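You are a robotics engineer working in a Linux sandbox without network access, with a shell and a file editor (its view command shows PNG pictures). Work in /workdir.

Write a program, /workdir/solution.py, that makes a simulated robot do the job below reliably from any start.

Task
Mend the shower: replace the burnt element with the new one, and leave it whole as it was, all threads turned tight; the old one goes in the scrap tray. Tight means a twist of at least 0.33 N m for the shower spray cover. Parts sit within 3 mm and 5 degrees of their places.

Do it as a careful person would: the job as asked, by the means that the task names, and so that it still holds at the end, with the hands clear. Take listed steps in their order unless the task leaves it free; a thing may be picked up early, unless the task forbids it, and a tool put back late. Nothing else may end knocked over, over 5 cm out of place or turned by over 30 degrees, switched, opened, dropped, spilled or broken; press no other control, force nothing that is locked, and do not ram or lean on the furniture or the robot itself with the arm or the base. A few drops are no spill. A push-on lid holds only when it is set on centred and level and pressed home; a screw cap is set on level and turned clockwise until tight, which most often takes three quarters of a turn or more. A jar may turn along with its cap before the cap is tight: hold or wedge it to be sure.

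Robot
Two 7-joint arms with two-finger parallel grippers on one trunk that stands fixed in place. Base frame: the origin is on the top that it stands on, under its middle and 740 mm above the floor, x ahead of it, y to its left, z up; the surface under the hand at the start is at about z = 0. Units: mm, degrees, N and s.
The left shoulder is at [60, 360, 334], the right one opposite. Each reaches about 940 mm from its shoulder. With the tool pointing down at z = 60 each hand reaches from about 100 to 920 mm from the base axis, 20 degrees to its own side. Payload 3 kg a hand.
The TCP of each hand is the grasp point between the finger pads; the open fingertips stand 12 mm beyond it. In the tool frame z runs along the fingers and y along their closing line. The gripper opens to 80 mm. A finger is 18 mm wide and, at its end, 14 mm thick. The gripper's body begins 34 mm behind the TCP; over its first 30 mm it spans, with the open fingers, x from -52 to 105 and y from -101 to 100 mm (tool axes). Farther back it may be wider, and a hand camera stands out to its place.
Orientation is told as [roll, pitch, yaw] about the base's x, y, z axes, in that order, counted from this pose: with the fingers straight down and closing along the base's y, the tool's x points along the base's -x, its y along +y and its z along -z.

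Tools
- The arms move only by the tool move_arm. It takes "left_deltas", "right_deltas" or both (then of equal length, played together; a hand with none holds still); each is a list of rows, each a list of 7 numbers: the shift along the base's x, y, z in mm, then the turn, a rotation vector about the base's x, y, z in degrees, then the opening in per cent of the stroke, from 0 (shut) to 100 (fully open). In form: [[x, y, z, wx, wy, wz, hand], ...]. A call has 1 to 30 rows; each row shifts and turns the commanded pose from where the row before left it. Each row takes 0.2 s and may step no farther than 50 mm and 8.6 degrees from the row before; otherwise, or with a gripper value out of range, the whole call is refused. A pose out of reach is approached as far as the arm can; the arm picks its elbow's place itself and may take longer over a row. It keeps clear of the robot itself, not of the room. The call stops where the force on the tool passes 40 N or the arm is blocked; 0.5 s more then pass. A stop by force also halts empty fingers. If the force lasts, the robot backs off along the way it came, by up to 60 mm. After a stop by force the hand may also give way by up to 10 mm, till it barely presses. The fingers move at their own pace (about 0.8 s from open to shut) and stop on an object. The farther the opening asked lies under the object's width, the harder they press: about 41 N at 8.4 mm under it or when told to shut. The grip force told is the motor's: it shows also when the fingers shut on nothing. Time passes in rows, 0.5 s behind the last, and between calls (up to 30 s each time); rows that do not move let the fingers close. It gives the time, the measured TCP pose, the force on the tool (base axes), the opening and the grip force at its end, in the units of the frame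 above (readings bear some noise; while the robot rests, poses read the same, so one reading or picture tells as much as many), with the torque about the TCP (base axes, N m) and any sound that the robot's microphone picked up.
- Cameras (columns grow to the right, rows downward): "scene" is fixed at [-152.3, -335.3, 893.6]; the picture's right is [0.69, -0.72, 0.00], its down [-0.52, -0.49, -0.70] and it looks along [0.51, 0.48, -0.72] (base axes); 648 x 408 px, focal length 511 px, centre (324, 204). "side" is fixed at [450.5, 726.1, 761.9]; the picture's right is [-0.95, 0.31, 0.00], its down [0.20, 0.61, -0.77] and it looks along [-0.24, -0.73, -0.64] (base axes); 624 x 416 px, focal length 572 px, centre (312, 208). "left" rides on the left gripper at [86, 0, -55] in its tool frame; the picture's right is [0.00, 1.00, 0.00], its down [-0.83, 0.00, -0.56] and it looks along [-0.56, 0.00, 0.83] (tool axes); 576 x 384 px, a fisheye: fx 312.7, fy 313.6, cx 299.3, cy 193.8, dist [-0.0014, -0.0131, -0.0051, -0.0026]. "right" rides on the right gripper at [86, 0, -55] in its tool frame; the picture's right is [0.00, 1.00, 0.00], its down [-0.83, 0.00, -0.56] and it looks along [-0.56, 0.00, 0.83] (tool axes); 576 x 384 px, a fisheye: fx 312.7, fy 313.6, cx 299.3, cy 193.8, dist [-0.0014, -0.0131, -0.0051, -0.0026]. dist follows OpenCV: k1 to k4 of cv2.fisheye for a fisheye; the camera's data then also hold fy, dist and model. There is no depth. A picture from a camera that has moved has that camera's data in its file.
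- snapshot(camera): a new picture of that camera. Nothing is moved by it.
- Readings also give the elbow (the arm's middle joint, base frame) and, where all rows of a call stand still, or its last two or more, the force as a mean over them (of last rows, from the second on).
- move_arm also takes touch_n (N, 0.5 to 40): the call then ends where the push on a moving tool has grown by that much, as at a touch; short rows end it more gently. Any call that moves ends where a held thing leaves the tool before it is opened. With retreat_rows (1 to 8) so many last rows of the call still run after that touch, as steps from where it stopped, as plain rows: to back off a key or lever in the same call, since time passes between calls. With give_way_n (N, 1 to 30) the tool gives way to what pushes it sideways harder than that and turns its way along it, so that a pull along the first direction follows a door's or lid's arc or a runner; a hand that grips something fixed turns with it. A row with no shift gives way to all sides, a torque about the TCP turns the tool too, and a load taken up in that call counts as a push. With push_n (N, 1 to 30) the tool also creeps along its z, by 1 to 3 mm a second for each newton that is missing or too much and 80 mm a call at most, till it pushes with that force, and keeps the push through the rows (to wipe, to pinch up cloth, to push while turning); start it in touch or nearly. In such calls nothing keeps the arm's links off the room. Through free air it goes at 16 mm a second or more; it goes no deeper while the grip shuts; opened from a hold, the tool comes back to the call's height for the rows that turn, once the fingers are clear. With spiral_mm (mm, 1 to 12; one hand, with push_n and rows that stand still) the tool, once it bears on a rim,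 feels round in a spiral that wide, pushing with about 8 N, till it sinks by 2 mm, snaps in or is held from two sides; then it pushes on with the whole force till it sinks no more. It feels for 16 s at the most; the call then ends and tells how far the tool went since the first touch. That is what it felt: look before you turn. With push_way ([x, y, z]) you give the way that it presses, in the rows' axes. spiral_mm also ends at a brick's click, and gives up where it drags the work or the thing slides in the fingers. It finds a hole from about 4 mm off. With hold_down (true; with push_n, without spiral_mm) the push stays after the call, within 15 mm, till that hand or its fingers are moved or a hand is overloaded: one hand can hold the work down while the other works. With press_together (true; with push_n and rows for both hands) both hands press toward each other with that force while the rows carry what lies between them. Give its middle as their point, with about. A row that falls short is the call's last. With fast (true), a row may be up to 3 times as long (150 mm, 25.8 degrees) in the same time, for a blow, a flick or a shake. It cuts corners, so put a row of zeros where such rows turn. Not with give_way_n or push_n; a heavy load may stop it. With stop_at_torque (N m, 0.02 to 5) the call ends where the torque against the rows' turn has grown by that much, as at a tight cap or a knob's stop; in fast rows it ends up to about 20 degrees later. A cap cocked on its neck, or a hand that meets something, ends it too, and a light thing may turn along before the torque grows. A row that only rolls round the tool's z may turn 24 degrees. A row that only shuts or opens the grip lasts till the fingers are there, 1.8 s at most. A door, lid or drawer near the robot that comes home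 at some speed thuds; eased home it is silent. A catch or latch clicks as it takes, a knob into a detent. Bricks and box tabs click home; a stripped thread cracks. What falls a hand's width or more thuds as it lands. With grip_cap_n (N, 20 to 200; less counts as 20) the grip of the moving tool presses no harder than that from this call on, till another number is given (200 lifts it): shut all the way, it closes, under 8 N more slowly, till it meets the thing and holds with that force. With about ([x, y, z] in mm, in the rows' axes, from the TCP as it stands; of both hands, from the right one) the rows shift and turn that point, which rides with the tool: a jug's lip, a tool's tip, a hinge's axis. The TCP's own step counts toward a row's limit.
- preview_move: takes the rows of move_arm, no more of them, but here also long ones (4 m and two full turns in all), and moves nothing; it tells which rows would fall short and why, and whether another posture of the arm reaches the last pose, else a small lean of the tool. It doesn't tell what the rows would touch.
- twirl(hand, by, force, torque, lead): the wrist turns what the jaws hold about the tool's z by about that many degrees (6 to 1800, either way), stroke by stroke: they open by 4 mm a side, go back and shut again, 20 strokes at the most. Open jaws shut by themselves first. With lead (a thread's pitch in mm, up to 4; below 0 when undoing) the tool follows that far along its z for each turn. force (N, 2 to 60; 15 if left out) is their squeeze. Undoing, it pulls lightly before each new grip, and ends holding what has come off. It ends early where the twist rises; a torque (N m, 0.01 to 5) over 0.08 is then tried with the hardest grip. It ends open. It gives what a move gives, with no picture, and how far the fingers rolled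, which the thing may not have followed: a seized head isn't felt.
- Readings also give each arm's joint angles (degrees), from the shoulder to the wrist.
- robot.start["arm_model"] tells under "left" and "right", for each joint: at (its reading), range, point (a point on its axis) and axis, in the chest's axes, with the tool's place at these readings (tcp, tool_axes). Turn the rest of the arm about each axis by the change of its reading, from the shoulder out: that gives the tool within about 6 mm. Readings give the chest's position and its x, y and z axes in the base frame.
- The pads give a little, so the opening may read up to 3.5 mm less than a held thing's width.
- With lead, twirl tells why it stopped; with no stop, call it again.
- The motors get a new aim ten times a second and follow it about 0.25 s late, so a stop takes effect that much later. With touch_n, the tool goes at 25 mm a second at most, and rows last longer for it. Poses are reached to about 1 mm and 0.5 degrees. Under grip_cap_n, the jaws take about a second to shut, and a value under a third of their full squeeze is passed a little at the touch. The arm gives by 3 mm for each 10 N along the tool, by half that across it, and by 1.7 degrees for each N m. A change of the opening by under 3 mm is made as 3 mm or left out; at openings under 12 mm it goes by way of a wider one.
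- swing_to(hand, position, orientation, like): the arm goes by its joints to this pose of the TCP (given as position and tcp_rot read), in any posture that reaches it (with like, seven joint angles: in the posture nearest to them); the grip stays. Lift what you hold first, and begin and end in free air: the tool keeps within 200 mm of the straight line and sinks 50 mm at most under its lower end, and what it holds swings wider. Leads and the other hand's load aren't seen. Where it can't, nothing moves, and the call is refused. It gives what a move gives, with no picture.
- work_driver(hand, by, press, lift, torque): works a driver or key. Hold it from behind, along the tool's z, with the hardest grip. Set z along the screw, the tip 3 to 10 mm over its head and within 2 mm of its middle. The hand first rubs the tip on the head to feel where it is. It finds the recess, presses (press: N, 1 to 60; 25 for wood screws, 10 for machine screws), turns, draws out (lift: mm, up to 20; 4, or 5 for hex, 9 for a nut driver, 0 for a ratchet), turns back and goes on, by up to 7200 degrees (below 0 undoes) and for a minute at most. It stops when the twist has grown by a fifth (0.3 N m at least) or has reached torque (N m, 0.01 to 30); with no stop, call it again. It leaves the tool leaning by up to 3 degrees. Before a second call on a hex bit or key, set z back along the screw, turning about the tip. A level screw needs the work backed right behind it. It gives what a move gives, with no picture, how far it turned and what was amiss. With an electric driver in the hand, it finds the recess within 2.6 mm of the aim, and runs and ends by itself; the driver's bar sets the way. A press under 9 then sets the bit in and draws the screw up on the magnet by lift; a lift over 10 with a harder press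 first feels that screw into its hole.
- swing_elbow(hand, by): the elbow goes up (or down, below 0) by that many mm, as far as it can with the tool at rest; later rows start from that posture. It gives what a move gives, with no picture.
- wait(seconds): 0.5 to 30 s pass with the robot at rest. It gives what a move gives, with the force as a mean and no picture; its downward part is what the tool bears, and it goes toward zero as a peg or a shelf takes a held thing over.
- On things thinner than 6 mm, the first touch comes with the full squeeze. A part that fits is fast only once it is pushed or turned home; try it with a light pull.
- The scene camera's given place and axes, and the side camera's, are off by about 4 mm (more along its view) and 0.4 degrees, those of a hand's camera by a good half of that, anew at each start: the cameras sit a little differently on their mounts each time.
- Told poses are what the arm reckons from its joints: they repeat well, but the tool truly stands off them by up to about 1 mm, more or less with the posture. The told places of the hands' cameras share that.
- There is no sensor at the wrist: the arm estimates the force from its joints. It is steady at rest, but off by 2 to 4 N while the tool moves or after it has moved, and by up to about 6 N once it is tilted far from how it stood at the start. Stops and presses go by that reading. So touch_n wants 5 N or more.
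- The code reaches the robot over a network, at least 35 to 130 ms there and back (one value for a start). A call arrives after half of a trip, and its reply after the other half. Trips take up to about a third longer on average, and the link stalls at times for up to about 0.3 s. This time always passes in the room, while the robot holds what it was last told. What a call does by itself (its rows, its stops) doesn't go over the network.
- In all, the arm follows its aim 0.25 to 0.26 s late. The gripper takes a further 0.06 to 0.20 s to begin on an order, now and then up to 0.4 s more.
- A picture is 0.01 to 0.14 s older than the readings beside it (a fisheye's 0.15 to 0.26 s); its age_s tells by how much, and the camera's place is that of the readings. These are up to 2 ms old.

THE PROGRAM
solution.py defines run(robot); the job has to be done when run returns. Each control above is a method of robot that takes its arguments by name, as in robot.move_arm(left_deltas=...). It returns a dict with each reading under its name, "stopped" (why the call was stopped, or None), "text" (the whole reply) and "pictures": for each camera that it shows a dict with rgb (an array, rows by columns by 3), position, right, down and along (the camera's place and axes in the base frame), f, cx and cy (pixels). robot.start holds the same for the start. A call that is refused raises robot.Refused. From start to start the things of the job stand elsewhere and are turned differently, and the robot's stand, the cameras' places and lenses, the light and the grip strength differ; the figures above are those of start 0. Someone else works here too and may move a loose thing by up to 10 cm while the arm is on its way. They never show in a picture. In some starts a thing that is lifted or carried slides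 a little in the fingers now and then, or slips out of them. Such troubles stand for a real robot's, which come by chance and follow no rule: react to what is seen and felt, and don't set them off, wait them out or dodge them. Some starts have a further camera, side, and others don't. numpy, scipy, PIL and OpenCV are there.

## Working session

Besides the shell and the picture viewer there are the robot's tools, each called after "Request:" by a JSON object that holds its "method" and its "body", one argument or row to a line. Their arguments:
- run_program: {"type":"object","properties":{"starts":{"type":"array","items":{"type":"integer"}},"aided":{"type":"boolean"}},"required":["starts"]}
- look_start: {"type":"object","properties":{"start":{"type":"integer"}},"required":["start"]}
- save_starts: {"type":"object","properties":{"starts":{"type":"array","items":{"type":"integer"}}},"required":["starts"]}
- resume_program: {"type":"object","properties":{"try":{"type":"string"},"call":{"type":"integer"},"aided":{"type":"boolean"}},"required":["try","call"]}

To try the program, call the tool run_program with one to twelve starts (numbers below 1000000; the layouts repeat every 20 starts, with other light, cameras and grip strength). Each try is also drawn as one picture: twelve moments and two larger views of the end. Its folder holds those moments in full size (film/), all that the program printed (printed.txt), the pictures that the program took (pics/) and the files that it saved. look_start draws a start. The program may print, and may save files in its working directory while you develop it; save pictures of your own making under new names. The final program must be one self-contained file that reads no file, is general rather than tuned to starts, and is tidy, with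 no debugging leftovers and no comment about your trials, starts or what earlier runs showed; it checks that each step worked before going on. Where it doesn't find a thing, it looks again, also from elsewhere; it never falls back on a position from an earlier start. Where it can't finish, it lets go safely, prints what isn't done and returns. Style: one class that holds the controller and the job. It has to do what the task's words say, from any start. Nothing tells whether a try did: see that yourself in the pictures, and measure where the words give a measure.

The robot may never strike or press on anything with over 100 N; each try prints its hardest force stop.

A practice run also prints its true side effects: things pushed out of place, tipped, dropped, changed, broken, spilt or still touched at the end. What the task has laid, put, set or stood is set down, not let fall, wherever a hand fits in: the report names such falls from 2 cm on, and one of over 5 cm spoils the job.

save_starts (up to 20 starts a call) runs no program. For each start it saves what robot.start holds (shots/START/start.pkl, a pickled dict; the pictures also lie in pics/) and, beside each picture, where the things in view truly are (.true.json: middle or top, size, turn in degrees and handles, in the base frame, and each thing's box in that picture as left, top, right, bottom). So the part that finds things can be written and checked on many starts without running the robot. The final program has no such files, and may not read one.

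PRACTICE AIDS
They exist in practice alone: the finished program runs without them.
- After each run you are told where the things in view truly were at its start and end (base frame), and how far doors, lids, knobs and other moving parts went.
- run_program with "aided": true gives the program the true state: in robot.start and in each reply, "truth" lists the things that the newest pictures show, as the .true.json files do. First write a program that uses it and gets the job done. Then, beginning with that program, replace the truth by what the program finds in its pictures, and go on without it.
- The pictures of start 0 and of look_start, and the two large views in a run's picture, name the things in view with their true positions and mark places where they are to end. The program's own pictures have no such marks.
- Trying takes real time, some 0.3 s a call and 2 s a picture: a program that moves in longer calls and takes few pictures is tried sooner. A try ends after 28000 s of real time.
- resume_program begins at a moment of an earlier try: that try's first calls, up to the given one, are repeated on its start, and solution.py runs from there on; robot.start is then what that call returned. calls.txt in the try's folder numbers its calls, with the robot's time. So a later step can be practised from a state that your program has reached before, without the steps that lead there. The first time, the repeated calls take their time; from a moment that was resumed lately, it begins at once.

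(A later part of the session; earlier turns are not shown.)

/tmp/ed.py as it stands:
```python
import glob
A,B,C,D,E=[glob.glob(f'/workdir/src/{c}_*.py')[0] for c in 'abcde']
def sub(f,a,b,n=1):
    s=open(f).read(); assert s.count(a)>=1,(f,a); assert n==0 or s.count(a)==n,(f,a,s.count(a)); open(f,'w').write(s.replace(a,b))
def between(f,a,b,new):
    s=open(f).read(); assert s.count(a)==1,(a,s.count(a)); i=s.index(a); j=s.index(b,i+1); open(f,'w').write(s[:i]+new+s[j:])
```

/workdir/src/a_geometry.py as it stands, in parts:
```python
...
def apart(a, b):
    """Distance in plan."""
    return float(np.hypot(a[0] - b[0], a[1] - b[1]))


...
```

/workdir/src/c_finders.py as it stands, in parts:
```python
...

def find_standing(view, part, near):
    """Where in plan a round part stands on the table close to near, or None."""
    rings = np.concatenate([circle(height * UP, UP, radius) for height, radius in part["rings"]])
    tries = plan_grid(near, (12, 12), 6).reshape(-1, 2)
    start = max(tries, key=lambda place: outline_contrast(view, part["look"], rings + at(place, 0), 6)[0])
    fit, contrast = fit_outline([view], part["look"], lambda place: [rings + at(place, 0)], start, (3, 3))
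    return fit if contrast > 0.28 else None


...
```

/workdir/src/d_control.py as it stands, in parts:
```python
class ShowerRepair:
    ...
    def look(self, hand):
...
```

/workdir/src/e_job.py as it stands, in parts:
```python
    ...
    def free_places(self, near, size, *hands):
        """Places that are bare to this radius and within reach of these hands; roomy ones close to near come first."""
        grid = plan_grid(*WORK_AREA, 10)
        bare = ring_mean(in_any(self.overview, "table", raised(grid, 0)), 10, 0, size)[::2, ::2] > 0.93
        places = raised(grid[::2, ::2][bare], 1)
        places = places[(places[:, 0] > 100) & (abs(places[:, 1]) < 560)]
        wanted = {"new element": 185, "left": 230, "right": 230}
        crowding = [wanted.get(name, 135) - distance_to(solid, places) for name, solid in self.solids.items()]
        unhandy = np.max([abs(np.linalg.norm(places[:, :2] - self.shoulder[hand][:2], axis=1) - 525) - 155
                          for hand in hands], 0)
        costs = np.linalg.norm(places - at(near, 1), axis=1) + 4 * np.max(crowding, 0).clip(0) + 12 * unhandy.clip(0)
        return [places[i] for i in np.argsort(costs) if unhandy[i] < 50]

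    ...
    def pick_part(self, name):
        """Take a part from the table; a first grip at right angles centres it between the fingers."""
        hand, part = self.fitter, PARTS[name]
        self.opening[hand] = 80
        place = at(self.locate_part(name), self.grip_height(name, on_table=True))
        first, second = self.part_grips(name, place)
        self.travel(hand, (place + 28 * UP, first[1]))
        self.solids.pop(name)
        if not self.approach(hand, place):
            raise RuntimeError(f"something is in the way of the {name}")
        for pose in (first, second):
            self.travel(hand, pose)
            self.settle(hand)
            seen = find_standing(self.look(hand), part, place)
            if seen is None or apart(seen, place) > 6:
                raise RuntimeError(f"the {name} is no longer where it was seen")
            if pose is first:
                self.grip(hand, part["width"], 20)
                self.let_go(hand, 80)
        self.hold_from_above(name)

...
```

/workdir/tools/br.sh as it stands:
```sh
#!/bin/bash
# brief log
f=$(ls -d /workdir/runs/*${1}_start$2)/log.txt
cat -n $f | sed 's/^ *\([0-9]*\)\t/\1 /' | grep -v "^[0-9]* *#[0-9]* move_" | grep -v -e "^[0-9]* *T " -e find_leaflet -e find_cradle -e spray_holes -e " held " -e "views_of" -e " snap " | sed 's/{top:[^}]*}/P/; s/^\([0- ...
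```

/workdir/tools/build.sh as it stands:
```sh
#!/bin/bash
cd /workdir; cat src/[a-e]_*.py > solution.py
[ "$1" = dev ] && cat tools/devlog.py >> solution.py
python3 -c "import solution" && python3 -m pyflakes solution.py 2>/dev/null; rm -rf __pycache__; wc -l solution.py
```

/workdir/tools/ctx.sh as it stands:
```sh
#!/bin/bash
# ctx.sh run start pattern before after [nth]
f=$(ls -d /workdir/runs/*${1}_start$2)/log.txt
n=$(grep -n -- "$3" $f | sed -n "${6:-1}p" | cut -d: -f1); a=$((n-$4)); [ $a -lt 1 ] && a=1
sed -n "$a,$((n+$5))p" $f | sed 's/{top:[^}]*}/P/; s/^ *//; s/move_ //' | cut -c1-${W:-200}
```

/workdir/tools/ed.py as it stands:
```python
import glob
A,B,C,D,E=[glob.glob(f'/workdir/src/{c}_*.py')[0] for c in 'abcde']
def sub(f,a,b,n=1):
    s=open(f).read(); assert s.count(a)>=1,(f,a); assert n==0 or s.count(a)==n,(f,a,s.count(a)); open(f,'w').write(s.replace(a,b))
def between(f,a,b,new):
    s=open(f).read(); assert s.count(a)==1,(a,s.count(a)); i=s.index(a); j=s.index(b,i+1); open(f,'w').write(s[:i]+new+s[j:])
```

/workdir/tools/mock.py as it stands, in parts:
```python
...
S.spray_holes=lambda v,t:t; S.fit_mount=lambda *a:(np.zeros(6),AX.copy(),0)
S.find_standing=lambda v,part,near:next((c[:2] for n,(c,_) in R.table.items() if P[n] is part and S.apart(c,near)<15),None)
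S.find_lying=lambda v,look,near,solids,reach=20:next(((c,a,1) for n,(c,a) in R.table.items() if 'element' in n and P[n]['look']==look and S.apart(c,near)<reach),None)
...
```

```bash
cd /workdir; python3 - <<'E'
exec(open('/workdir/tools/ed.py').read())
sub(C,'''def find_standing(view, part, near):
    """Where in plan a round part stands on the table close to near, or None."""''','''def find_standing(view, part, near, least=0.28):
    """Where in plan a round part stands on the table close to near, or None if it shows less contrast than this."""''')
sub(C,'return fit if contrast > 0.28 else None','return fit if contrast > least else None')
sub(E,'''            seen = find_standing(self.look(hand), part, place)
            if seen is None or apart(seen, place) > 6:''','''            seen = find_standing(self.look(hand), part, place, least=0.12)
            if seen is None or apart(seen, place) > 5:''')
E
grep -l "left the tool" runs/*/log.txt; for f in $(grep -l "left the tool" runs/02[5-9]*/log.txt); do r=$(echo $f | sed 's/runs.\([0-9]*\)_start\([0-9]*\).*/\1 \2/'); echo "== $r"; W=170 tools/ctx.sh $r 'left the tool' 12 2 | grep -v "^T " | cut -c1-170; done
```

```text
runs/027_start11/log.txt
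runs/029_start40/log.txt
runs/033_start67/log.txt
runs/033_start77/log.txt
== 027 11
#74 r n3 grip_cap_n=40 t111 [274.9,0.2,151.8] [0.0,-0.2,-38.4] F[-0.77,-0.73,0.0] w56.4 g33.3 J[29,-2,30,153,2,29,96] 
grip -> True
roll(right, 283.10, 1.57)
#75 r n13  t114 [275.2,-0.2,153.0] [0.0,0.0,-115.1] F[0.1,0.8,-0.2] w56.3 g33.2 J[38,-2,21,153,2,30,-187] 
roll -> 283.10
stroke -> 6.30
#76 r n2  t115 [275.2,-0.2,157.9] [0.0,0.0,-115.2] F[0.4,0.8,-1.0] w56.3 g32.9 J[38,-3,21,153,2,30,-187] 
lift_off(cover)
hold_from_above(cover)
grip(right, 57, 40)
#77 r n3 grip_cap_n=40 t116 [275.2,-0.2,157.9] [0.0,0.0,-115.2] F[0.45,0.67,-1.01] w56.3 g33.0 J[38,-3,21,153,2,30,-187] 
grip -> True
#78 r n11  t118 [275.3,0.3,192.2] [0.2,-0.1,-115.3] F[-0.5,0.8,0.8] w19.6 g0.0 J[39,-9,21,152,5,37,-189] {'stopped': 'stopped in row 7 (right hand): the held thing left t
held shower spray cover [275.0, 0.0, 127.0] t0
!! RuntimeError: the cover slipped out of the right hand
== 029 40
#140 r n1  t202 [275.7,-0.5,125.7] [-0.1,0.3,103.8] F[1.0,-0.9,3.7] w47.5 g0.0 J[21,3,38,153,-5,25,-41] 
lift_off(burnt element)
hold_from_above(burnt element)
grip(right, 22, 25)
#141 r n3 grip_cap_n=25 t204 [275.5,-0.5,125.4] [0.0,0.3,103.8] F[0.78,-0.98,3.83] w22.3 g23.6 J[21,3,38,153,-5,25,-41] {'heard': 'pop'}
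grip -> True
#142 r n5  t206 [275.0,-0.6,152.5] [0.0,0.3,103.8] F[0.7,-1.8,1.2] w22.3 g23.1 J[21,-3,38,153,3,30,-47] 
held new element [339.0, -185.0, 12.0] t90
held burnt element [275.0, 0.0, 137.0] t0
put_down(right)
locate_tray(right)
views_of(right, [259.9 183.9 0.00], 240)
#144 r n8  t208 [274.2,200.3,155.2] [0.9,18.2,87.3] F[0.9,-1.5,2.7] w0.0 g25.6 J[43,35,32,99,-23,71,-3] {'stopped': 'stopped in row 7 (right hand): the held thing left th
held new element [339.0, -185.0, 12.0] t90
held burnt element [247.0, 152.0, 16.0] t90
```

```bash
cd /workdir; python3 - <<'E'
exec(open('/workdir/tools/ed.py').read())
sub(E,'axis=1) - 525) - 155','axis=1) - 540) - 130')
sub(E,'if unhandy[i] < 50]','if unhandy[i] < 70]')
E
tools/build.sh; timeout 280 python3 -u tools/mock.py 12 0 0; tools/build.sh dev
```

```text
1554 solution.py
1632 solution.py
Traceback (most recent call last):
  File "/workdir/tools/mock.py", line 86, in <module>
    S.run(R); print('layout',L,'t',round(R.t),'calls',R.n,R.stack,R.rise,{n:c[:2].round().tolist() for n,(c,_) in R.table.items()},'tray',TRAY)
    ~~~~~^^^
  File "/workdir/solution.py", line 1554, in run
    ShowerRepair(robot).mend()
    ~~~~~~~~~~~~~~~~~~~~~~~~^^
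  File "/workdir/solution.py", line 1546, in mend
    undone = list(itertools.dropwhile(lambda what: self.attempt(steps[what], 6), steps))
  File "/workdir/solution.py", line 1546, in <lambda>
    undone = list(itertools.dropwhile(lambda what: self.attempt(steps[what], 6), steps))
                                                   ~~~~~~~~~~~~^^^^^^^^^^^^^^^^
  File "/workdir/solution.py", line 1528, in attempt
    step()
    ~~~~^^
  File "/workdir/solution.py", line 1542, in <lambda>
    "put back the chamber with its seal": lambda: self.put_back("chamber"),
                                                  ~~~~~~~~~~~~~^^^^^^^^^^^
  File "/workdir/solution.py", line 1181, in put_back
    self.pick_part(name)
    ~~~~~~~~~~~~~~^^^^^^
  File "/workdir/solution.py", line 1166, in pick_part
    seen = find_standing(self.look(hand), part, place, least=0.12)
TypeError: <lambda>() got an unexpected keyword argument 'least'
```

Request:
{"method": "run_program", "body": {
  "starts": [85,92,94,87,82,80,81,83,84,88,89,91],
  "aided": true
}}

```text
start 85: the program ran to its end; ended at 817 s after 544 calls; force stops 0; side effects: none; picture: runs/035_start85/film.png
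truly, at the start (base frame, mm): new element middle [279.0, 14.0, 11.0], turned 90.0 degrees; shower spray cover middle [275.0, -100.0, 121.0], turned -90.0 degrees; scrap top [260.0, 85.0, 4.0], turned -90.0 degrees; electric shower leaflet middle [577.0, -40.0, 133.0], turned -70.0 degrees
truly, at the end (base frame, mm): new element middle [275.0, -100.0, 110.0], turned 89.0 degrees; shower spray cover middle [275.0, -100.0, 121.0], turned -63.0 degrees; burnt element middle [263.0, 91.0, 16.0], turned -73.0 degrees; scrap top [260.0, 88.0, 4.0], turned -90.0 degrees
The shower is mended.
t 817.2 calls 544

start 92: the program ran to its end; ended at 874 s after 584 calls; force stops 0; side effects: none; picture: runs/035_start92/film.png
truly, at the start (base frame, mm): new element middle [56.0, -147.0, 12.0], turned -57.0 degrees; shower spray cover middle [175.0, 0.0, 121.0], turned -90.0 degrees; scrap top [160.0, 185.0, 4.0], turned -90.0 degrees; electric shower leaflet middle [514.0, -91.0, 133.0], turned -98.0 degrees
truly, at the end (base frame, mm): shower strainer middle [175.0, 1.0, 138.0], turned -90.0 degrees; new element middle [175.0, 0.0, 110.0], turned -93.0 degrees; shower spray cover middle [175.0, 0.0, 121.0], turned -52.0 degrees; burnt element middle [158.0, 203.0, 15.0], turned 116.0 degrees; scrap top [160.0, 185.0, 4.0], turned -90.0 degrees
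Setback: the chamber is no longer where it was seen
Setback: the chamber is no longer where it was seen
The shower is mended.
t 873.5 calls 584

start 94: the program ran to its end; ended at 1227 s after 728 calls; force stops 1, the hardest at 40 N; side effects: none; picture: runs/035_start94/film.png
truly, at the start (base frame, mm): new element middle [128.0, -46.0, 12.0], turned 136.0 degrees; shower spray cover middle [225.0, -50.0, 121.0], turned -90.0 degrees; scrap top [210.0, 135.0, 4.0], turned -90.0 degrees; electric shower leaflet middle [507.0, 57.0, 133.0], turned -108.0 degrees
truly, at the end (base frame, mm): new element middle [225.0, -50.0, 110.0], turned -90.0 degrees; shower spray cover middle [225.0, -50.0, 121.0], turned -29.0 degrees; burnt element middle [214.0, 142.0, 16.0], turned -72.0 degrees; scrap top [210.0, 135.0, 4.0], turned -90.0 degrees
Setback: the burnt element slipped out of the left hand
Setback: the new element is no longer where it was seen
Setback: the new element is no longer where it was seen
Setback: the new element slipped out of the right hand
The shower is mended.
t 1227.3 calls 728

start 87: the program ran to its end; ended at 827 s after 524 calls; force stops 0; side effects: none; picture: runs/035_start87/film.png
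truly, at the start (base frame, mm): new element middle [242.0, 114.0, 11.0], turned 90.0 degrees; shower spray cover middle [275.0, 0.0, 121.0], turned -90.0 degrees; scrap top [260.0, 185.0, 4.0], turned -90.0 degrees; electric shower leaflet middle [566.0, -8.0, 133.0], turned -89.0 degrees
truly, at the end (base frame, mm): new element middle [275.0, 0.0, 110.0], turned -93.0 degrees; shower spray cover middle [275.0, 0.0, 121.0], turned -34.0 degrees; burnt element middle [269.0, 188.0, 16.0], turned 112.0 degrees; scrap top [264.0, 188.0, 4.0], turned -89.0 degrees
The shower is mended.
t 827.4 calls 524

start 82: the program ran to its end; ended at 770 s after 503 calls; force stops 0; side effects: none; picture: runs/035_start82/film.png
truly, at the start (base frame, mm): new element middle [202.0, -95.0, 12.0], turned 136.0 degrees; shower spray cover middle [275.0, 0.0, 121.0], turned -90.0 degrees; scrap top [260.0, 185.0, 4.0], turned -90.0 degrees; electric shower leaflet middle [553.0, -60.0, 133.0], turned -107.0 degrees
truly, at the end (base frame, mm): shower strainer middle [276.0, -1.0, 138.0], turned -91.0 degrees; new element middle [275.0, 0.0, 110.0], turned -92.0 degrees; shower spray cover middle [275.0, 0.0, 121.0], turned -35.0 degrees; burnt element middle [268.0, 186.0, 16.0], turned 111.0 degrees; scrap top [260.0, 185.0, 4.0], turned -90.0 degrees
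The shower is mended.
t 770.4 calls 503

start 80: the program ran to its end; ended at 854 s after 578 calls; force stops 1, the hardest at 40 N; side effects: none; picture: runs/035_start80/film.png
truly, at the start (base frame, mm): new element middle [339.0, -185.0, 12.0], turned 160.0 degrees; shower spray cover middle [275.0, 0.0, 121.0], turned -90.0 degrees; scrap top [260.0, 185.0, 4.0], turned -90.0 degrees; electric shower leaflet middle [489.0, -133.0, 133.0], turned -104.0 degrees
truly, at the end (base frame, mm): shower strainer middle [275.0, -1.0, 138.0], turned -91.0 degrees; new element middle [275.0, 0.0, 110.0], turned -88.0 degrees; shower spray cover middle [275.0, 0.0, 121.0], turned -37.0 degrees; burnt element middle [267.0, 187.0, 16.0], turned -68.0 degrees; scrap top [260.0, 185.0, 4.0], turned -90.0 degrees
Setback: the right hand was stopped on its way
Setback: the strainer is no longer where it was seen
Setback: the right hand was stopped on its way
The shower is mended.
t 854.2 calls 578

start 81: the program ran to its end; ended at 780 s after 549 calls; force stops 0; side effects: none; picture: runs/035_start81/film.png
truly, at the start (base frame, mm): new element middle [304.0, -244.0, 12.0], turned -52.0 degrees; shower spray cover middle [275.0, 0.0, 121.0], turned -90.0 degrees; scrap top [260.0, 185.0, 4.0], turned -90.0 degrees; electric shower leaflet middle [604.0, 23.0, 133.0], turned -91.0 degrees; scrap tray middle [260.0, 185.0, 15.0], turned -90.0 degrees
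truly, at the end (base frame, mm): shower strainer middle [275.0, 0.0, 138.0], turned -91.0 degrees; new element middle [275.0, 0.0, 110.0], turned 90.0 degrees; shower spray cover middle [275.0, 0.0, 121.0], turned -33.0 degrees; burnt element middle [264.0, 186.0, 16.0], turned 112.0 degrees; scrap top [260.0, 185.0, 4.0], turned -90.0 degrees
Setback: the new element slipped out of the left hand
Setback: the chamber is no longer where it was seen
The shower is mended.
t 780.0 calls 549

start 83: the program ran to its end; ended at 793 s after 534 calls; force stops 0; side effects: none; picture: runs/035_start83/film.png
truly, at the start (base frame, mm): new element middle [175.0, -62.0, 12.0], turned 70.0 degrees; shower spray cover middle [275.0, 100.0, 121.0], turned -90.0 degrees; scrap top [260.0, 285.0, 4.0], turned -90.0 degrees; electric shower leaflet middle [527.0, 131.0, 133.0], turned -99.0 degrees
truly, at the end (base frame, mm): red shower seal middle [274.0, 101.0, 113.0], turned -84.0 degrees; new element middle [275.0, 100.0, 110.0], turned -91.0 degrees; blue heating chamber middle [275.0, 100.0, 113.0], turned -85.0 degrees; shower spray cover middle [275.0, 100.0, 121.0], turned -62.0 degrees; burnt element middle [267.0, 301.0, 16.0], turned 123.0 degrees; scrap top [260.0, 285.0, 4.0], turned -90.0 degrees
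The shower is mended.
t 793.0 calls 534

start 84: the program ran to its end; ended at 767 s after 518 calls; force stops 0; side effects: none; picture: runs/035_start84/film.png
truly, at the start (base frame, mm): new element middle [297.0, -151.0, 12.0], turned -77.0 degrees; shower spray cover middle [225.0, -50.0, 121.0], turned -90.0 degrees; scrap top [210.0, 135.0, 4.0], turned -90.0 degrees; electric shower leaflet middle [491.0, -13.0, 133.0], turned -74.0 degrees
truly, at the end (base frame, mm): new element middle [225.0, -50.0, 110.0], turned 89.0 degrees; shower spray cover middle [225.0, -50.0, 121.0], turned -30.0 degrees; scrap top [210.0, 135.0, 4.0], turned -90.0 degrees
The shower is mended.
t 766.5 calls 518

start 88: the program ran to its end; ended at 699 s after 508 calls; force stops 0; side effects: none; picture: runs/035_start88/film.png
truly, at the start (base frame, mm): new element middle [170.0, -152.0, 12.0], turned -88.0 degrees; shower spray cover middle [275.0, 0.0, 121.0], turned -90.0 degrees; scrap top [260.0, 185.0, 4.0], turned -90.0 degrees; electric shower leaflet middle [652.0, -29.0, 133.0], turned -94.0 degrees
truly, at the end (base frame, mm): red shower seal middle [275.0, 0.0, 113.0], turned -91.0 degrees; new element middle [275.0, 0.0, 110.0], turned -90.0 degrees; blue heating chamber middle [275.0, 0.0, 113.0], turned -91.0 degrees; shower spray cover middle [275.0, 0.0, 121.0], turned -32.0 degrees; burnt element middle [267.0, 187.0, 16.0], turned -70.0 degrees; scrap top [260.0, 185.0, 4.0], turned -90.0 degrees
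Setback: the chamber is no longer where it was seen
The shower is mended.
t 698.8 calls 508

start 89: the program ran to its end; ended at 763 s after 501 calls; force stops 0; side effects: none; picture: runs/035_start89/film.png
truly, at the start (base frame, mm): new element middle [166.0, -98.0, 12.0], turned 158.0 degrees; shower spray cover middle [275.0, 0.0, 121.0], turned -90.0 degrees; scrap top [260.0, 185.0, 4.0], turned -90.0 degrees; electric shower leaflet middle [595.0, 53.0, 133.0], turned -72.0 degrees
truly, at the end (base frame, mm): new element middle [275.0, 0.0, 110.0], turned 93.0 degrees; shower spray cover middle [275.0, 0.0, 121.0], turned -32.0 degrees; burnt element middle [266.0, 187.0, 16.0], turned 113.0 degrees; scrap top [260.0, 185.0, 4.0], turned -90.0 degrees
The shower is mended.
t 763.5 calls 501

start 91: the program ran to its end; ended at 691 s after 471 calls; force stops 0; side effects: none; picture: runs/035_start91/film.png
truly, at the start (base frame, mm): new element middle [337.0, -190.0, 12.0], turned 106.0 degrees; shower spray cover middle [275.0, 0.0, 121.0], turned -90.0 degrees; scrap top [260.0, 185.0, 4.0], turned -90.0 degrees; electric shower leaflet middle [644.0, 18.0, 133.0], turned -91.0 degrees; scrap tray middle [260.0, 185.0, 15.0], turned -90.0 degrees
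truly, at the end (base frame, mm): red shower seal middle [275.0, 0.0, 113.0], turned -91.0 degrees; new element middle [275.0, 0.0, 110.0], turned -90.0 degrees; blue heating chamber middle [275.0, 0.0, 113.0], turned -91.0 degrees; shower spray cover middle [275.0, 0.0, 121.0], turned -34.0 degrees; burnt element middle [263.0, 190.0, 16.0], turned 114.0 degrees; scrap top [260.0, 185.0, 4.0], turned -90.0 degrees
The shower is mended.
t 691.4 calls 471
```

```bash
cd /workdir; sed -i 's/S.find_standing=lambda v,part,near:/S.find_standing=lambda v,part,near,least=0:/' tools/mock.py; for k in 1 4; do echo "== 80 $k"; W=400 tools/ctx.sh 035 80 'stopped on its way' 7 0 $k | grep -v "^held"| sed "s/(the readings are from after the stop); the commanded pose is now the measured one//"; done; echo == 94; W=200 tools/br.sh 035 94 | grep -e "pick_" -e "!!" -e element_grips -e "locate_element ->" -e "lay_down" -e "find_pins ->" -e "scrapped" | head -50
```

```text
== 80 1
outline ([396.3 199.2], 0.31)
find_standing -> [396.3 199.2]
grip(right, 49, 20)
#392 r n3 grip_cap_n=20 t581 [401.0,199.6,13.1] [-0.3,-0.1,14.0] F[-0.1,-0.13,2.02] w47.6 g20.6 J[59,46,0,100,-1,34,45] 
grip -> True
#393 r n2  t582 [400.9,199.6,13.0] [-0.3,-0.1,14.0] F[-0.1,-0.12,1.98] w79.6 g0.0 J[59,46,0,100,-1,34,45] 
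#394 r n12  t585 [401.1,198.8,12.8] [0.0,0.3,76.6] F[-4.3,-2.9,8.5] w79.6 g0.1 J[47,47,12,100,-15,35,-8] {'stopped': 'stopped in row 10 (right hand): the force on the tool passed its limit at 40 N ','stopped in row 10 (right hand)': 'the force on the tool passed its limit at 40 N (the readings are from after the stop
!! RuntimeError: the right hand was stopped on its way
== 80 4
find_standing -> [501.1 -500.0]
locate_part -> [501.1 -500.0]
part_grips(cover, [501.1 -500.0 59.0]) -> (([501.1 -500.0 59.0], R(-22;0,-0)), ([501.1 -500.0 59.0], R(-112;0,-0)))
#479 r n14  t699 [499.9,-493.6,106.8] [-0.1,-0.1,-0.1] F[-1.1,-0.3,2.2] w80.1 g0.0 J[22,13,-36,145,18,25,-30] 
#480 r n3  t700 [501.6,-499.3,106.7] [0.2,0.1,-22.3] F[0.5,0.5,2.0] w80.1 g0.1 J[25,14,-39,144,21,26,-11] 
#481 r n1  t701 [501.4,-499.2,92.3] [0.2,0.1,-22.1] F[-0.3,1.0,1.5] w80.1 g0.0 J[23,17,-36,143,25,25,-14] {'stopped': 'stopped in row 1 (right hand): the arm was blocked; the commanded pose is now the measured one','stopped in row 1 (right hand)': 'the arm was blocked; the commanded pose is now the measured one'}
!! RuntimeError: the right hand was stopped on its way
!! RuntimeError: the right hand was stopped on its way
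== 94
341     !! RuntimeError: the burnt element slipped out of the left hand
342    !! RuntimeError: the burnt element slipped out of the left hand
410     lay_down(left, ([209.9 133.9 0.00]), 4)
447    scrapped()
458    scrapped -> True
473    pick_for_passing(new element)
516     locate_element -> ([125.6 -43.0 11.6], [0.71 -0.70 0.00])
517     pick_element(right, new element, [125.6 -43.0 11.6], [0.71 -0.70 0.00], True)
518      element_grips (right, [125.6 -43.0 11.6], [0.71 -0.70 0.00], True) n0 
519     pick_element -> False
520     pick_anyhow(new element, ([125.6 -43.0 11.6], [0.71 -0.70 0.00]), right)
521      element_grips (left, [125.6 -43.0 11.6], [0.71 -0.70 0.00], False) n5 {pose:([123.7 -44.4 21.2], R(135;8,-11)),opening:35.41,width:20,depth:9.87,cost:10.46,room:7.27,strain:0.05}
522      element_grips (right, [125.6 -43.0 11.6], [0.71 -0.70 0.00], False) n5 {pose:([123.7 -44.3 21.3], R(135;8,-11)),opening:38.15,width:20,depth:10.02,cost:14.24,room:7.00,strain:0.96}
560      locate_element -> ([125.6 -43.2 11.6], [0.72 -0.69 0.01])
561      pick_element(right, new element, [125.6 -43.2 11.6], [0.72 -0.69 0.01], False)
562       element_grips (right, [125.6 -43.2 11.6], [0.72 -0.69 0.01], False) n6 {pose:([123.7 -44.6 21.4], R(136;8,-11)),opening:39.73,width:20,depth:10.11,cost:14.30,room:7.00,strain:0.98}
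575       !! RuntimeError: the new element is no longer where it was seen
576      !! RuntimeError: the new element is no longer where it was seen
577     !! RuntimeError: the new element is no longer where it was seen
578    !! RuntimeError: the new element is no longer where it was seen
602    pick_for_passing(new element)
656     locate_element -> ([103.1 9.6 11.7], [0.13 -0.99 0.01])
657     pick_element(right, new element, [103.1 9.6 11.7], [0.13 -0.99 0.01], True)
658      element_grips (right, [103.1 9.6 11.7], [0.13 -0.99 0.01], True) n0 
659     pick_element -> False
660     pick_anyhow(new element, ([103.1 9.6 11.7], [0.13 -0.99 0.01]), right)
661      element_grips (left, [103.1 9.6 11.7], [0.13 -0.99 0.01], False) n7 {pose:([102.3 30.0 17.7], R(83;-47,8)),opening:47.90,width:20,depth:8.98,cost:22.16,room:7.11,strain:1.21}
662      element_grips (right, [103.1 9.6 11.7], [0.13 -0.99 0.01], False) n7 {pose:([102.6 29.4 18.0], R(83;-47,8)),opening:47.13,width:20,depth:9.61,cost:17.62,room:6.99,strain:0}
715      locate_element -> ([103.4 9.9 12.0], [0.15 -0.99 0.03])
716      pick_element(right, new element, [103.4 9.9 12.0], [0.15 -0.99 0.03], False)
717       element_grips (right, [103.4 9.9 12.0], [0.15 -0.99 0.03], False) n7 {pose:([102.4 30.2 17.8], R(83;-47,8)),opening:47.90,width:20,depth:8.99,cost:16.46,room:7.36,strain:0}
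731       !! RuntimeError: the new element is no longer where it was seen
732      !! RuntimeError: the new element is no longer where it was seen
733     !! RuntimeError: the new element is no longer where it was seen
734    !! RuntimeError: the new element is no longer where it was seen
754    pick_for_passing(new element)
807     locate_element -> ([107.9 7.5 11.6], [0.14 -0.99 0.01])
808     pick_element(right, new element, [107.9 7.5 11.6], [0.14 -0.99 0.01], True)
809      element_grips (right, [107.9 7.5 11.6], [0.14 -0.99 0.01], True) n0 
810     pick_element -> False
811     pick_anyhow(new element, ([107.9 7.5 11.6], [0.14 -0.99 0.01]), right)
812      element_grips (left, [107.9 7.5 11.6], [0.14 -0.99 0.01], False) n6 {pose:([108.7 4.9 18.8], R(-159;-3,3)),opening:68.86,width:47.00,depth:7.21,cost:22.87,room:7.00,strain:0.22}
813      element_grips (right, [107.9 7.5 11.6], [0.14 -0.99 0.01], False) n6 {pose:([107.3 28.8 18.3], R(83;-48,8)),opening:47.90,width:20,depth:10.15,cost:18.73,room:7.00,strain:0}
863      locate_element -> ([107.9 7.3 11.6], [0.14 -0.99 0.00])
864      pick_element(right, new element, [107.9 7.3 11.6], [0.14 -0.99 0.00], False)
865       element_grips (right, [107.9 7.3 11.6], [0.14 -0.99 0.00], False) n6 {pose:([107.3 28.8 18.4], R(84;-48,9)),opening:45.04,width:20,depth:10.31,cost:19.48,room:7.00,strain:0}
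878       !! RuntimeError: the new element slipped out of the right hand
879      !! RuntimeError: the new element slipped out of the right hand
880     !! RuntimeError: the new element slipped out of the right hand
881    !! RuntimeError: the new element slipped out of the right hand
```

View /workdir/runs/035_start94/film.png

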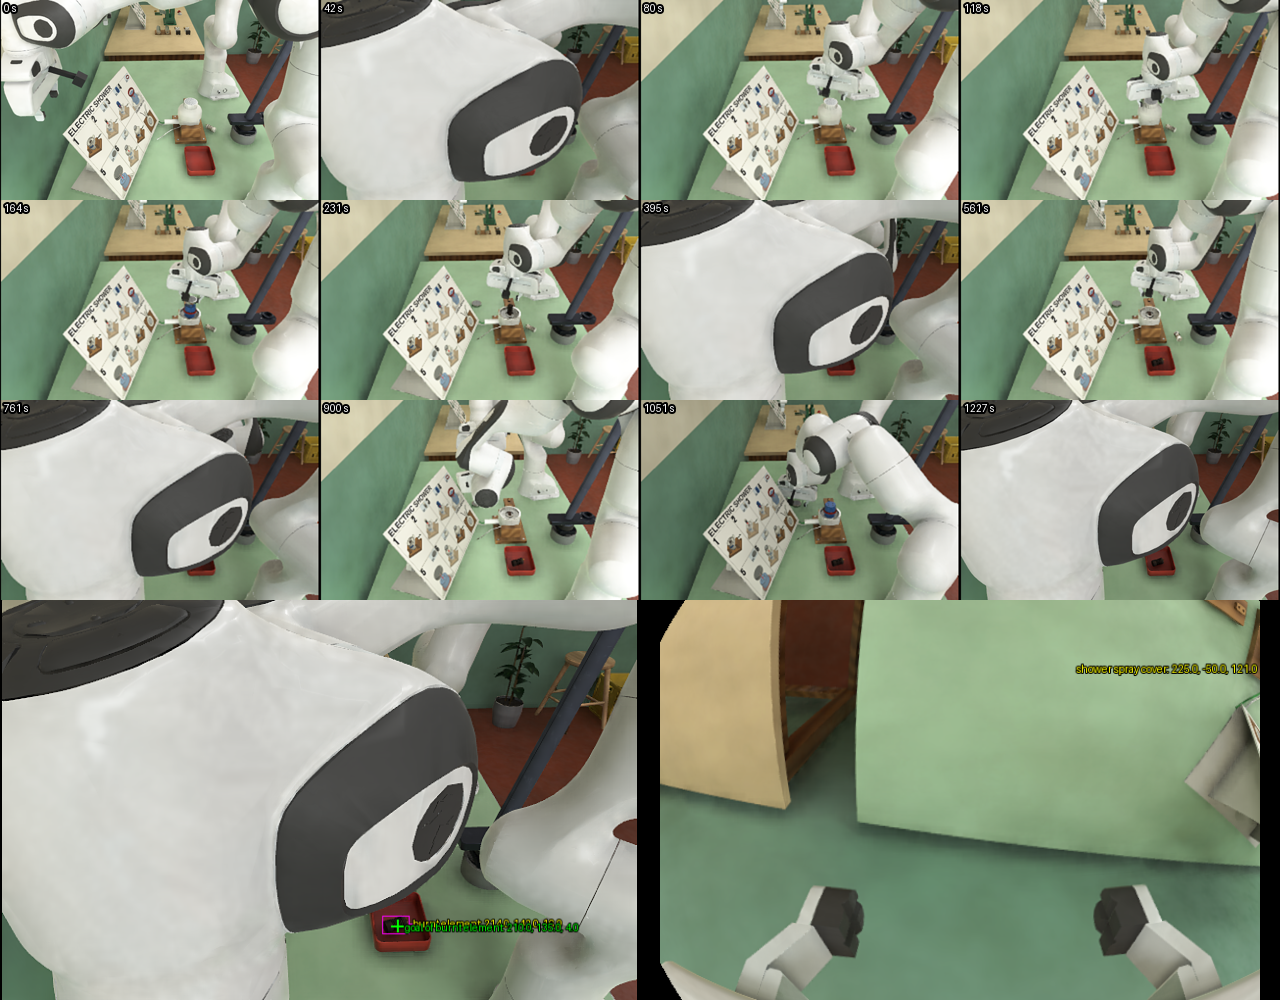

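```bash
cd /workdir; f=runs/035_start94/log.txt; for r in 562,575 717,731 865,879; do sed -n ${r}p $f | sed 's/^ *//; s/move_ //' | cut -c1-250; echo; done;  W=200 tools/br.sh 035 94 | awk '$1>881' | grep -e "pick_" -e "!!" -e element_grips -e "locate_element ->" -e "lay_down" | head -12; grep -n "T .*new element" $f | sed 's/.*\(new element [^;]*\).*/\1/' | uniq
```

```text
element_grips (right, [125.6 -43.2 11.6], [0.72 -0.69 0.01], False) n6 {pose:([123.7 -44.6 21.4], R(136;8,-11)),opening:39.73,width:20,depth:10.11,cost:14.30,room:7.00,strain:0.98}
#238 r n14  t399 [121.1,-46.7,74.8] [-9.4,-2.1,116.2] F[0.1,-0.1,-0.3] w40.0 g0.0 J[31,5,35,166,-74,7,24] 
#239 r n3  t401 [119.5,-48.6,65.9] [-13.3,2.1,135.3] F[1.0,0.2,1.2] w40.0 g0.0 J[33,8,34,163,-94,11,24] 
#240 r n1  t401 [119.9,-48.1,48.5] [-13.4,2.1,135.2] F[0.7,-0.5,0.7] w40.0 g0.0 J[33,13,34,160,-102,14,31] 
#241 swing r n0 by=400 t402 [119.9,-48.2,48.2] [-13.3,2.1,135.2] F[0.5,-0.7,0.9] w40.0 g0.1 J[33,13,34,160,-102,14,31] {'right hand out of reach,approached as far as the arm can': 'row 1'}
#242 r n1  t403 [118.6,-48.0,48.3] [-13.3,2.1,135.2] F[1.2,-0.9,0.2] w40.0 g0.0 J[33,13,34,160,-102,14,31] 
approach(right, [123.7 -44.6 21.4])
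#243 r n8 touch_n=9 t405 [122.8,-44.7,20.6] [-13.3,2.1,135.1] F[0.9,0.7,-0.1] w40.0 g0.0 J[33,21,33,156,-111,19,38] 
approach -> True
#244 r n1  t406 [124.0,-44.4,21.7] [-13.3,2.1,135.2] F[0.2,0.5,-1.1] w40.0 g0.0 J[33,21,33,156,-110,18,37] 
grip(right, 20, 30)
#245 r n3 grip_cap_n=30 t409 [124.1,-44.4,21.5] [-13.3,2.1,135.2] F[0.14,0.43,-1.13] w0.0 g8.4 J[33,21,33,156,-111,18,38] 
grip -> False
!! RuntimeError: the new element is no longer where it was seen

element_grips (right, [103.4 9.9 12.0], [0.15 -0.99 0.03], False) n7 {pose:([102.4 30.2 17.8], R(83;-47,8)),opening:47.90,width:20,depth:8.99,cost:16.46,room:7.36,strain:0}
#300 preview 'right hand would fall short: row 20, 25 (row 20: the arm would meet the other arm; short by 1.0 mm and 3.0 degrees; no clear posture reaches the last pose from here; it does with the tool turned by [-'
#302 r n5  t533 [106.2,13.4,63.8] [8.0,-6.9,-164.5] F[0.7,0.1,0.4] w67.6 g0.1 J[47,13,32,153,-10,27,-108] 
#303 r n1  t534 [106.5,11.9,48.3] [8.0,-7.0,-164.6] F[0.0,-1.1,0.2] w67.6 g0.1 J[48,16,30,153,-13,24,-106] 
#304 r n1  t535 [106.8,13.6,48.6] [8.0,-6.9,-164.6] F[0.3,-1.5,0.2] w67.6 g0.0 J[49,16,30,152,-13,24,-105] 
approach(right, [104.6 8.5 21.4])
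#305 r n8 touch_n=9 t537 [103.9,8.8,21.4] [8.0,-6.9,-164.6] F[1.5,-0.3,0.9] w67.6 g0.1 J[52,21,25,152,-19,20,-101] 
approach -> True
#306 r n1  t538 [105.2,8.8,21.9] [7.9,-6.9,-164.6] F[1.1,0.2,0.8] w67.6 g0.0 J[52,21,25,152,-19,20,-101] 
#307 r n1  t539 [105.0,8.8,21.9] [8.0,-6.9,-164.6] F[1.2,0.0,0.9] w67.6 g0.1 J[52,21,25,152,-19,20,-101] 
#308 r n1  t540 [103.8,8.3,21.0] [8.0,-6.9,-164.6] F[2.1,-0.1,0.3] w67.6 g0.0 J[52,21,24,152,-19,20,-101] 
grip(right, 47.00, 30)
#309 r n3 grip_cap_n=30 t542 [103.9,8.6,21.9] [8.0,-6.9,-164.6] F[1.48,0.46,2.19] w42.2 g26.9 J[52,21,25,152,-19,20,-101] 
grip -> False
!! RuntimeError: the new element is no longer where it was seen

element_grips (right, [107.9 7.3 11.6], [0.14 -0.99 0.00], False) n6 {pose:([107.3 28.8 18.4], R(84;-48,9)),opening:45.04,width:20,depth:10.31,cost:19.48,room:7.00,strain:0}
#357 r n14  t664 [117.1,39.2,91.6] [21.2,29.3,116.3] F[-0.4,-0.9,-1.5] w45.3 g0.0 J[62,22,19,129,-5,66,-25] 
#358 r n5  t666 [111.1,50.0,91.8] [4.1,47.9,85.1] F[-0.4,0.2,0.3] w45.3 g0.1 J[68,30,15,117,-4,82,3] 
#359 r n2  t667 [110.6,49.4,36.6] [4.3,48.0,85.3] F[-1.3,1.6,-0.4] w45.3 g0.0 J[68,37,14,116,-6,76,4] 
approach(right, [107.3 28.8 18.4])
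#360 r n8 touch_n=9 t669 [106.9,28.7,18.3] [4.3,47.9,85.3] F[-0.2,1.2,-0.6] w45.3 g0.1 J[68,38,14,119,-6,72,4] 
approach -> True
grip(right, 20, 30)
#361 r n3 grip_cap_n=30 t671 [106.8,28.8,18.4] [4.3,47.9,85.3] F[-0.22,1.28,-0.45] w22.6 g27.3 J[68,38,14,119,-6,72,4] 
grip -> True
#362 r n4  t672 [110.3,49.2,36.9] [4.3,47.8,85.3] F[-3.5,-1.7,-2.9] w9.6 g0.1 J[68,37,14,116,-6,76,4] {'stopped': 'stopped in row 4 (right hand): the held thing left the tool; the commanded pose is now the measured one','stopped in row 4 (right hand)
held new element [108.0, 23.0, 11.0] t90
held burnt element [214.0, 142.0, 16.0] t90
!! RuntimeError: the new element slipped out of the right hand
!! RuntimeError: the new element slipped out of the right hand

904    pick_for_passing(new element)
960     locate_element -> ([106.3 26.3 11.5], [0.17 -0.99 0.00])
961     pick_element(right, new element, [106.3 26.3 11.5], [0.17 -0.99 0.00], True)
962      element_grips (right, [106.3 26.3 11.5], [0.17 -0.99 0.00], True) n0 
963     pick_element -> False
964     pick_anyhow(new element, ([106.3 26.3 11.5], [0.17 -0.99 0.00]), right)
965      element_grips (left, [106.3 26.3 11.5], [0.17 -0.99 0.00], False) n8 {pose:([107.2 23.7 16.4], R(-164;-3,5)),opening:67.72,width:47.00,depth:4.95,cost:10.90,room:10.02,strain:0.48}
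966      element_grips (right, [106.3 26.3 11.5], [0.17 -0.99 0.00], False) n8 {pose:([107.3 23.8 16.9], R(-164;-4,5)),opening:67.80,width:47.00,depth:5.43,cost:9.95,room:10.03,strain:0}
1065      locate_element -> ([106.5 26.0 11.7], [0.17 -0.99 0.01])
1066      pick_element(right, new element, [106.5 26.0 11.7], [0.17 -0.99 0.01], False)
1067       element_grips (right, [106.5 26.0 11.7], [0.17 -0.99 0.01], False) n8 {pose:([107.5 23.4 16.7], R(-164;-4,5)),opening:67.79,width:47.00,depth:4.98,cost:9.82,room:10.00,strain:0}
1083      pick_element -> True
new element [128,-46,12] y136 t90
new element [103,6,12] y-172 t90
new element [108,4,12] y-172 t90
new element [106,23,11] y-170 t90
new element [483,-348,12] y59 t90
new element [339,-144,259] y158 t81
new element [339,-144,258] y5 t81
new element [340,-144,259] y-177 t79
new element [225,-50,110] y-90 t0
```

```bash
cd /workdir; W=200 tools/ctx.sh 035 80 'stopped on its way' 42 0 1 | grep -v "^held" | cut -c1-200; echo; W=200 tools/ctx.sh 035 80 'stopped on its way' 14 26 4 | grep -v "^held" | cut -c1-220
```

```text
#375 r n1  t564 [276.5,-0.7,152.7] [-0.1,0.4,59.0] F[-2.4,-0.1,4.8] w0.0 g23.5 J[46,-2,13,152,1,30,0] 
touch_down -> 152.50
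#376 r n1  t565 [275.9,-0.2,169.1] [-0.2,0.4,59.0] F[0.4,-1.0,1.3] w0.0 g23.2 J[46,-5,13,152,2,33,-1] 
sits -> True
attempt -> True
attempt(<function ShowerRepair.mend.<locals>.<lambda> at 0x7fc442c74900>, 6)
put_back(strainer)
sits(strainer, False) -> False
pick_part(strainer)
locate_part(strainer)
views_of(right, [400.7 200.6 11.0], 150, slant=20)
#378 r n1  t566 [276.0,0.0,174.6] [-0.2,0.4,59.0] F[-0.2,-0.1,1.6] w79.6 g0.1 J[46,-6,13,152,2,34,-1] 
#379 r n8  t568 [417.5,228.2,93.8] [0.2,2.1,59.0] F[-1.4,-1.6,2.1] w79.6 g0.0 J[50,43,10,91,-9,49,5] 
#380 r n1  t569 [417.4,228.0,94.2] [0.2,1.9,58.9] F[-1.4,-0.83,1.45] w79.6 g0.1 J[50,43,10,92,-9,48,5] 
#381 snap right
T strainer [401,200,6] y-91 t0; new element [275,0,110] y-88 t0; spray cover [500,-500,34] y107 t0; burnt element [267,187,16] y-68 t90; scrap tray [260,185,15] y-90 t0
views_of -> (<view>)
find_standing(<view>, P, [400.7 200.6])
outline ([400.6 199.8], 0.86)
find_standing -> [400.6 199.8]
locate_part -> [400.6 199.8]
part_grips(strainer, [400.6 199.8 13.5]) -> (([400.6 199.8 13.5], R(14;0,-0)), ([400.6 199.8 13.5], R(104;0,-0)))
#383 r n6  t571 [401.1,200.9,92.5] [0.2,0.0,14.3] F[-0.6,0.8,0.7] w79.6 g0.0 J[57,37,2,103,-2,40,46] 
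#384 r n2  t572 [401.0,201.0,42.2] [0.2,0.0,14.5] F[-1.1,-0.1,2.5] w79.6 g0.0 J[58,43,1,101,0,36,44] 
approach(right, [400.6 199.8 13.5])
#385 r n7 touch_n=9 t574 [400.8,200.7,12.9] [0.2,0.0,14.5] F[-0.5,1.1,5.5] w79.6 g0.2 J[58,46,1,100,0,34,44] 
approach -> True
#386 r n1  t575 [401.4,199.7,14.4] [-0.3,-0.1,14.0] F[-0.1,-0.2,2.7] w79.6 g0.1 J[58,46,0,100,-1,34,45] 
#387 r n1  t576 [400.0,200.3,13.1] [-0.3,-0.1,14.0] F[-0.1,-1.9,2.2] w79.6 g0.0 J[59,46,0,100,-1,34,45] 
#388 r n1  t577 [400.2,199.2,14.5] [-0.3,-0.1,14.0] F[0.1,-0.7,0.9] w79.6 g0.1 J[59,46,0,100,-1,34,45] 
#389 r n1  t578 [401.2,199.7,13.0] [-0.3,-0.1,14.0] F[0.2,-0.2,2.1] w79.6 g0.1 J[58,46,0,100,-1,34,45] 
#390 r n1  t578 [400.9,199.6,13.1] [-0.3,-0.1,14.0] F[-0.1,-0.12,2.05] w79.6 g0.0 J[59,46,0,100,-1,34,45] 
#391 snap right
T strainer [401,200,6] y-91 t0; new element [275,0,110] y-88 t0; spray cover [500,-500,34] y107 t0; burnt element [267,187,16] y-68 t90; scrap tray [260,185,15] y-90 t0
find_standing(<view>, P, [400.6 199.8 13.5], least=0.12)
outline ([396.3 199.2], 0.31)
find_standing -> [396.3 199.2]
grip(right, 49, 20)
#392 r n3 grip_cap_n=20 t581 [401.0,199.6,13.1] [-0.3,-0.1,14.0] F[-0.1,-0.13,2.02] w47.6 g20.6 J[59,46,0,100,-1,34,45] 
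grip -> True
#393 r n2  t582 [400.9,199.6,13.0] [-0.3,-0.1,14.0] F[-0.1,-0.12,1.98] w79.6 g0.0 J[59,46,0,100,-1,34,45] 
#394 r n12  t585 [401.1,198.8,12.8] [0.0,0.3,76.6] F[-4.3,-2.9,8.5] w79.6 g0.1 J[47,47,12,100,-15,35,-8] {'stopped': 'stopped in row 10 (right hand): the force on the tool passed its limit at 40 N (th
!! RuntimeError: the right hand was stopped on its way

#475 r n2  t695 [492.4,-468.6,149.5] [-0.3,1.9,104.1] F[-1.5,0.6,2.6] w80.1 g0.1 J[15,2,-29,149,-1,28,-117] 
#476 r n1  t695 [492.3,-468.5,149.6] [-0.3,1.9,104.1] F[-1.18,0.89,2.01] w80.1 g0.1 J[15,2,-29,149,-1,28,-116] 
#477 snap right
T strainer [276,1,138] y-91 t0; new element [275,0,110] y-88 t0; spray cover [500,-500,34] y107 t0; burnt element [267,187,16] y-68 t90
views_of -> (<view>)
find_standing(<view>, P, [500.7 -499.8])
outline ([501.1 -500.0], 0.47)
find_standing -> [501.1 -500.0]
locate_part -> [501.1 -500.0]
part_grips(cover, [501.1 -500.0 59.0]) -> (([501.1 -500.0 59.0], R(-22;0,-0)), ([501.1 -500.0 59.0], R(-112;0,-0)))
#479 r n14  t699 [499.9,-493.6,106.8] [-0.1,-0.1,-0.1] F[-1.1,-0.3,2.2] w80.1 g0.0 J[22,13,-36,145,18,25,-30] 
#480 r n3  t700 [501.6,-499.3,106.7] [0.2,0.1,-22.3] F[0.5,0.5,2.0] w80.1 g0.1 J[25,14,-39,144,21,26,-11] 
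#481 r n1  t701 [501.4,-499.2,92.3] [0.2,0.1,-22.1] F[-0.3,1.0,1.5] w80.1 g0.0 J[23,17,-36,143,25,25,-14] {'stopped': 'stopped in row 1 (right hand): the arm was blocked; the commanded pose is now the
!! RuntimeError: the right hand was stopped on its way
!! RuntimeError: the right hand was stopped on its way
!! RuntimeError: the right hand was stopped on its way
withdraw()
#482 l n2  t702 [430.6,589.4,394.4] [-0.3,0.0,-10.2] F[-0.81,1.55,2.11] w79.6 g0.1 J[-22,-22,-8,132,-3,70,-39] 
#483 r n2  t703 [501.5,-499.1,92.5] [0.2,0.1,-22.1] F[-0.32,1.69,1.59] w80.1 g0.1 J[23,17,-36,143,25,25,-13] 
#484 r n3  t704 [501.4,-499.6,119.7] [0.2,0.1,-22.1] F[0.0,-2.3,1.0] w80.1 g0.0 J[26,12,-41,144,18,28,-8] 
#486 r n9  t707 [429.1,-590.8,395.4] [0.1,0.2,10.0] F[-1.4,0.0,1.6] w80.1 g0.0 J[19,-31,-43,131,-22,74,-24] 
#487 swing r n0 by=400 t708 [430.3,-590.1,394.2] [0.1,0.1,10.1] F[0.4,-0.6,1.7] w80.1 g0.1 J[3,-25,-30,132,-13,71,-31] {'right hand out of reach,approached as far as the arm can': 'row 1'}
screw_on_cover()
put_back(cover)
sits(cover, False) -> False
pick_part(cover)
locate_part(cover)
views_of(right, [501.1 -500.0 67.0], 150, slant=20)
#488 swing r n0 by=400 t710 [430.3,-590.1,394.3] [0.1,0.1,10.1] F[-0.3,0.7,2.2] w80.1 g0.1 J[-11,-23,-18,132,-7,70,-36] {'right hand out of reach,approached as far as the arm can': 'row 1'}
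#490 r n9  t713 [532.8,-495.5,151.6] [0.2,2.0,9.9] F[-1.0,0.0,4.3] w80.1 g0.0 J[-4,9,-12,138,2,36,-27] 
#491 r n1  t714 [532.9,-495.3,151.5] [0.2,2.0,9.9] F[-0.95,-0.03,4.25] w80.1 g0.0 J[-4,9,-12,138,2,36,-27] 
#492 snap right
T strainer [276,1,138] y-91 t0; new element [275,0,110] y-88 t0; spray cover [500,-500,34] y107 t0; burnt element [267,187,16] y-68 t90
views_of -> (<view>)
find_standing(<view>, P, [501.1 -500.0])
outline ([500.8 -499.9], 0.73)
find_standing -> [500.8 -499.9]
locate_part -> [500.8 -499.9]
part_grips(cover, [500.8 -499.9 59.0]) -> (([500.8 -499.9 59.0], R(-22;0,-0)), ([500.8 -499.9 59.0], R(-112;0,-0)))
#494 r n5  t716 [500.8,-499.6,106.2] [-0.1,-0.2,-22.1] F[0.2,-0.6,2.1] w80.1 g0.0 J[-2,11,-15,145,7,24,0] 
#495 r n1  t716 [501.4,-500.1,86.3] [-0.2,-0.1,-22.0] F[-2.2,-1.5,2.4] w80.1 g0.0 J[-2,15,-14,144,9,22,-2] 
```

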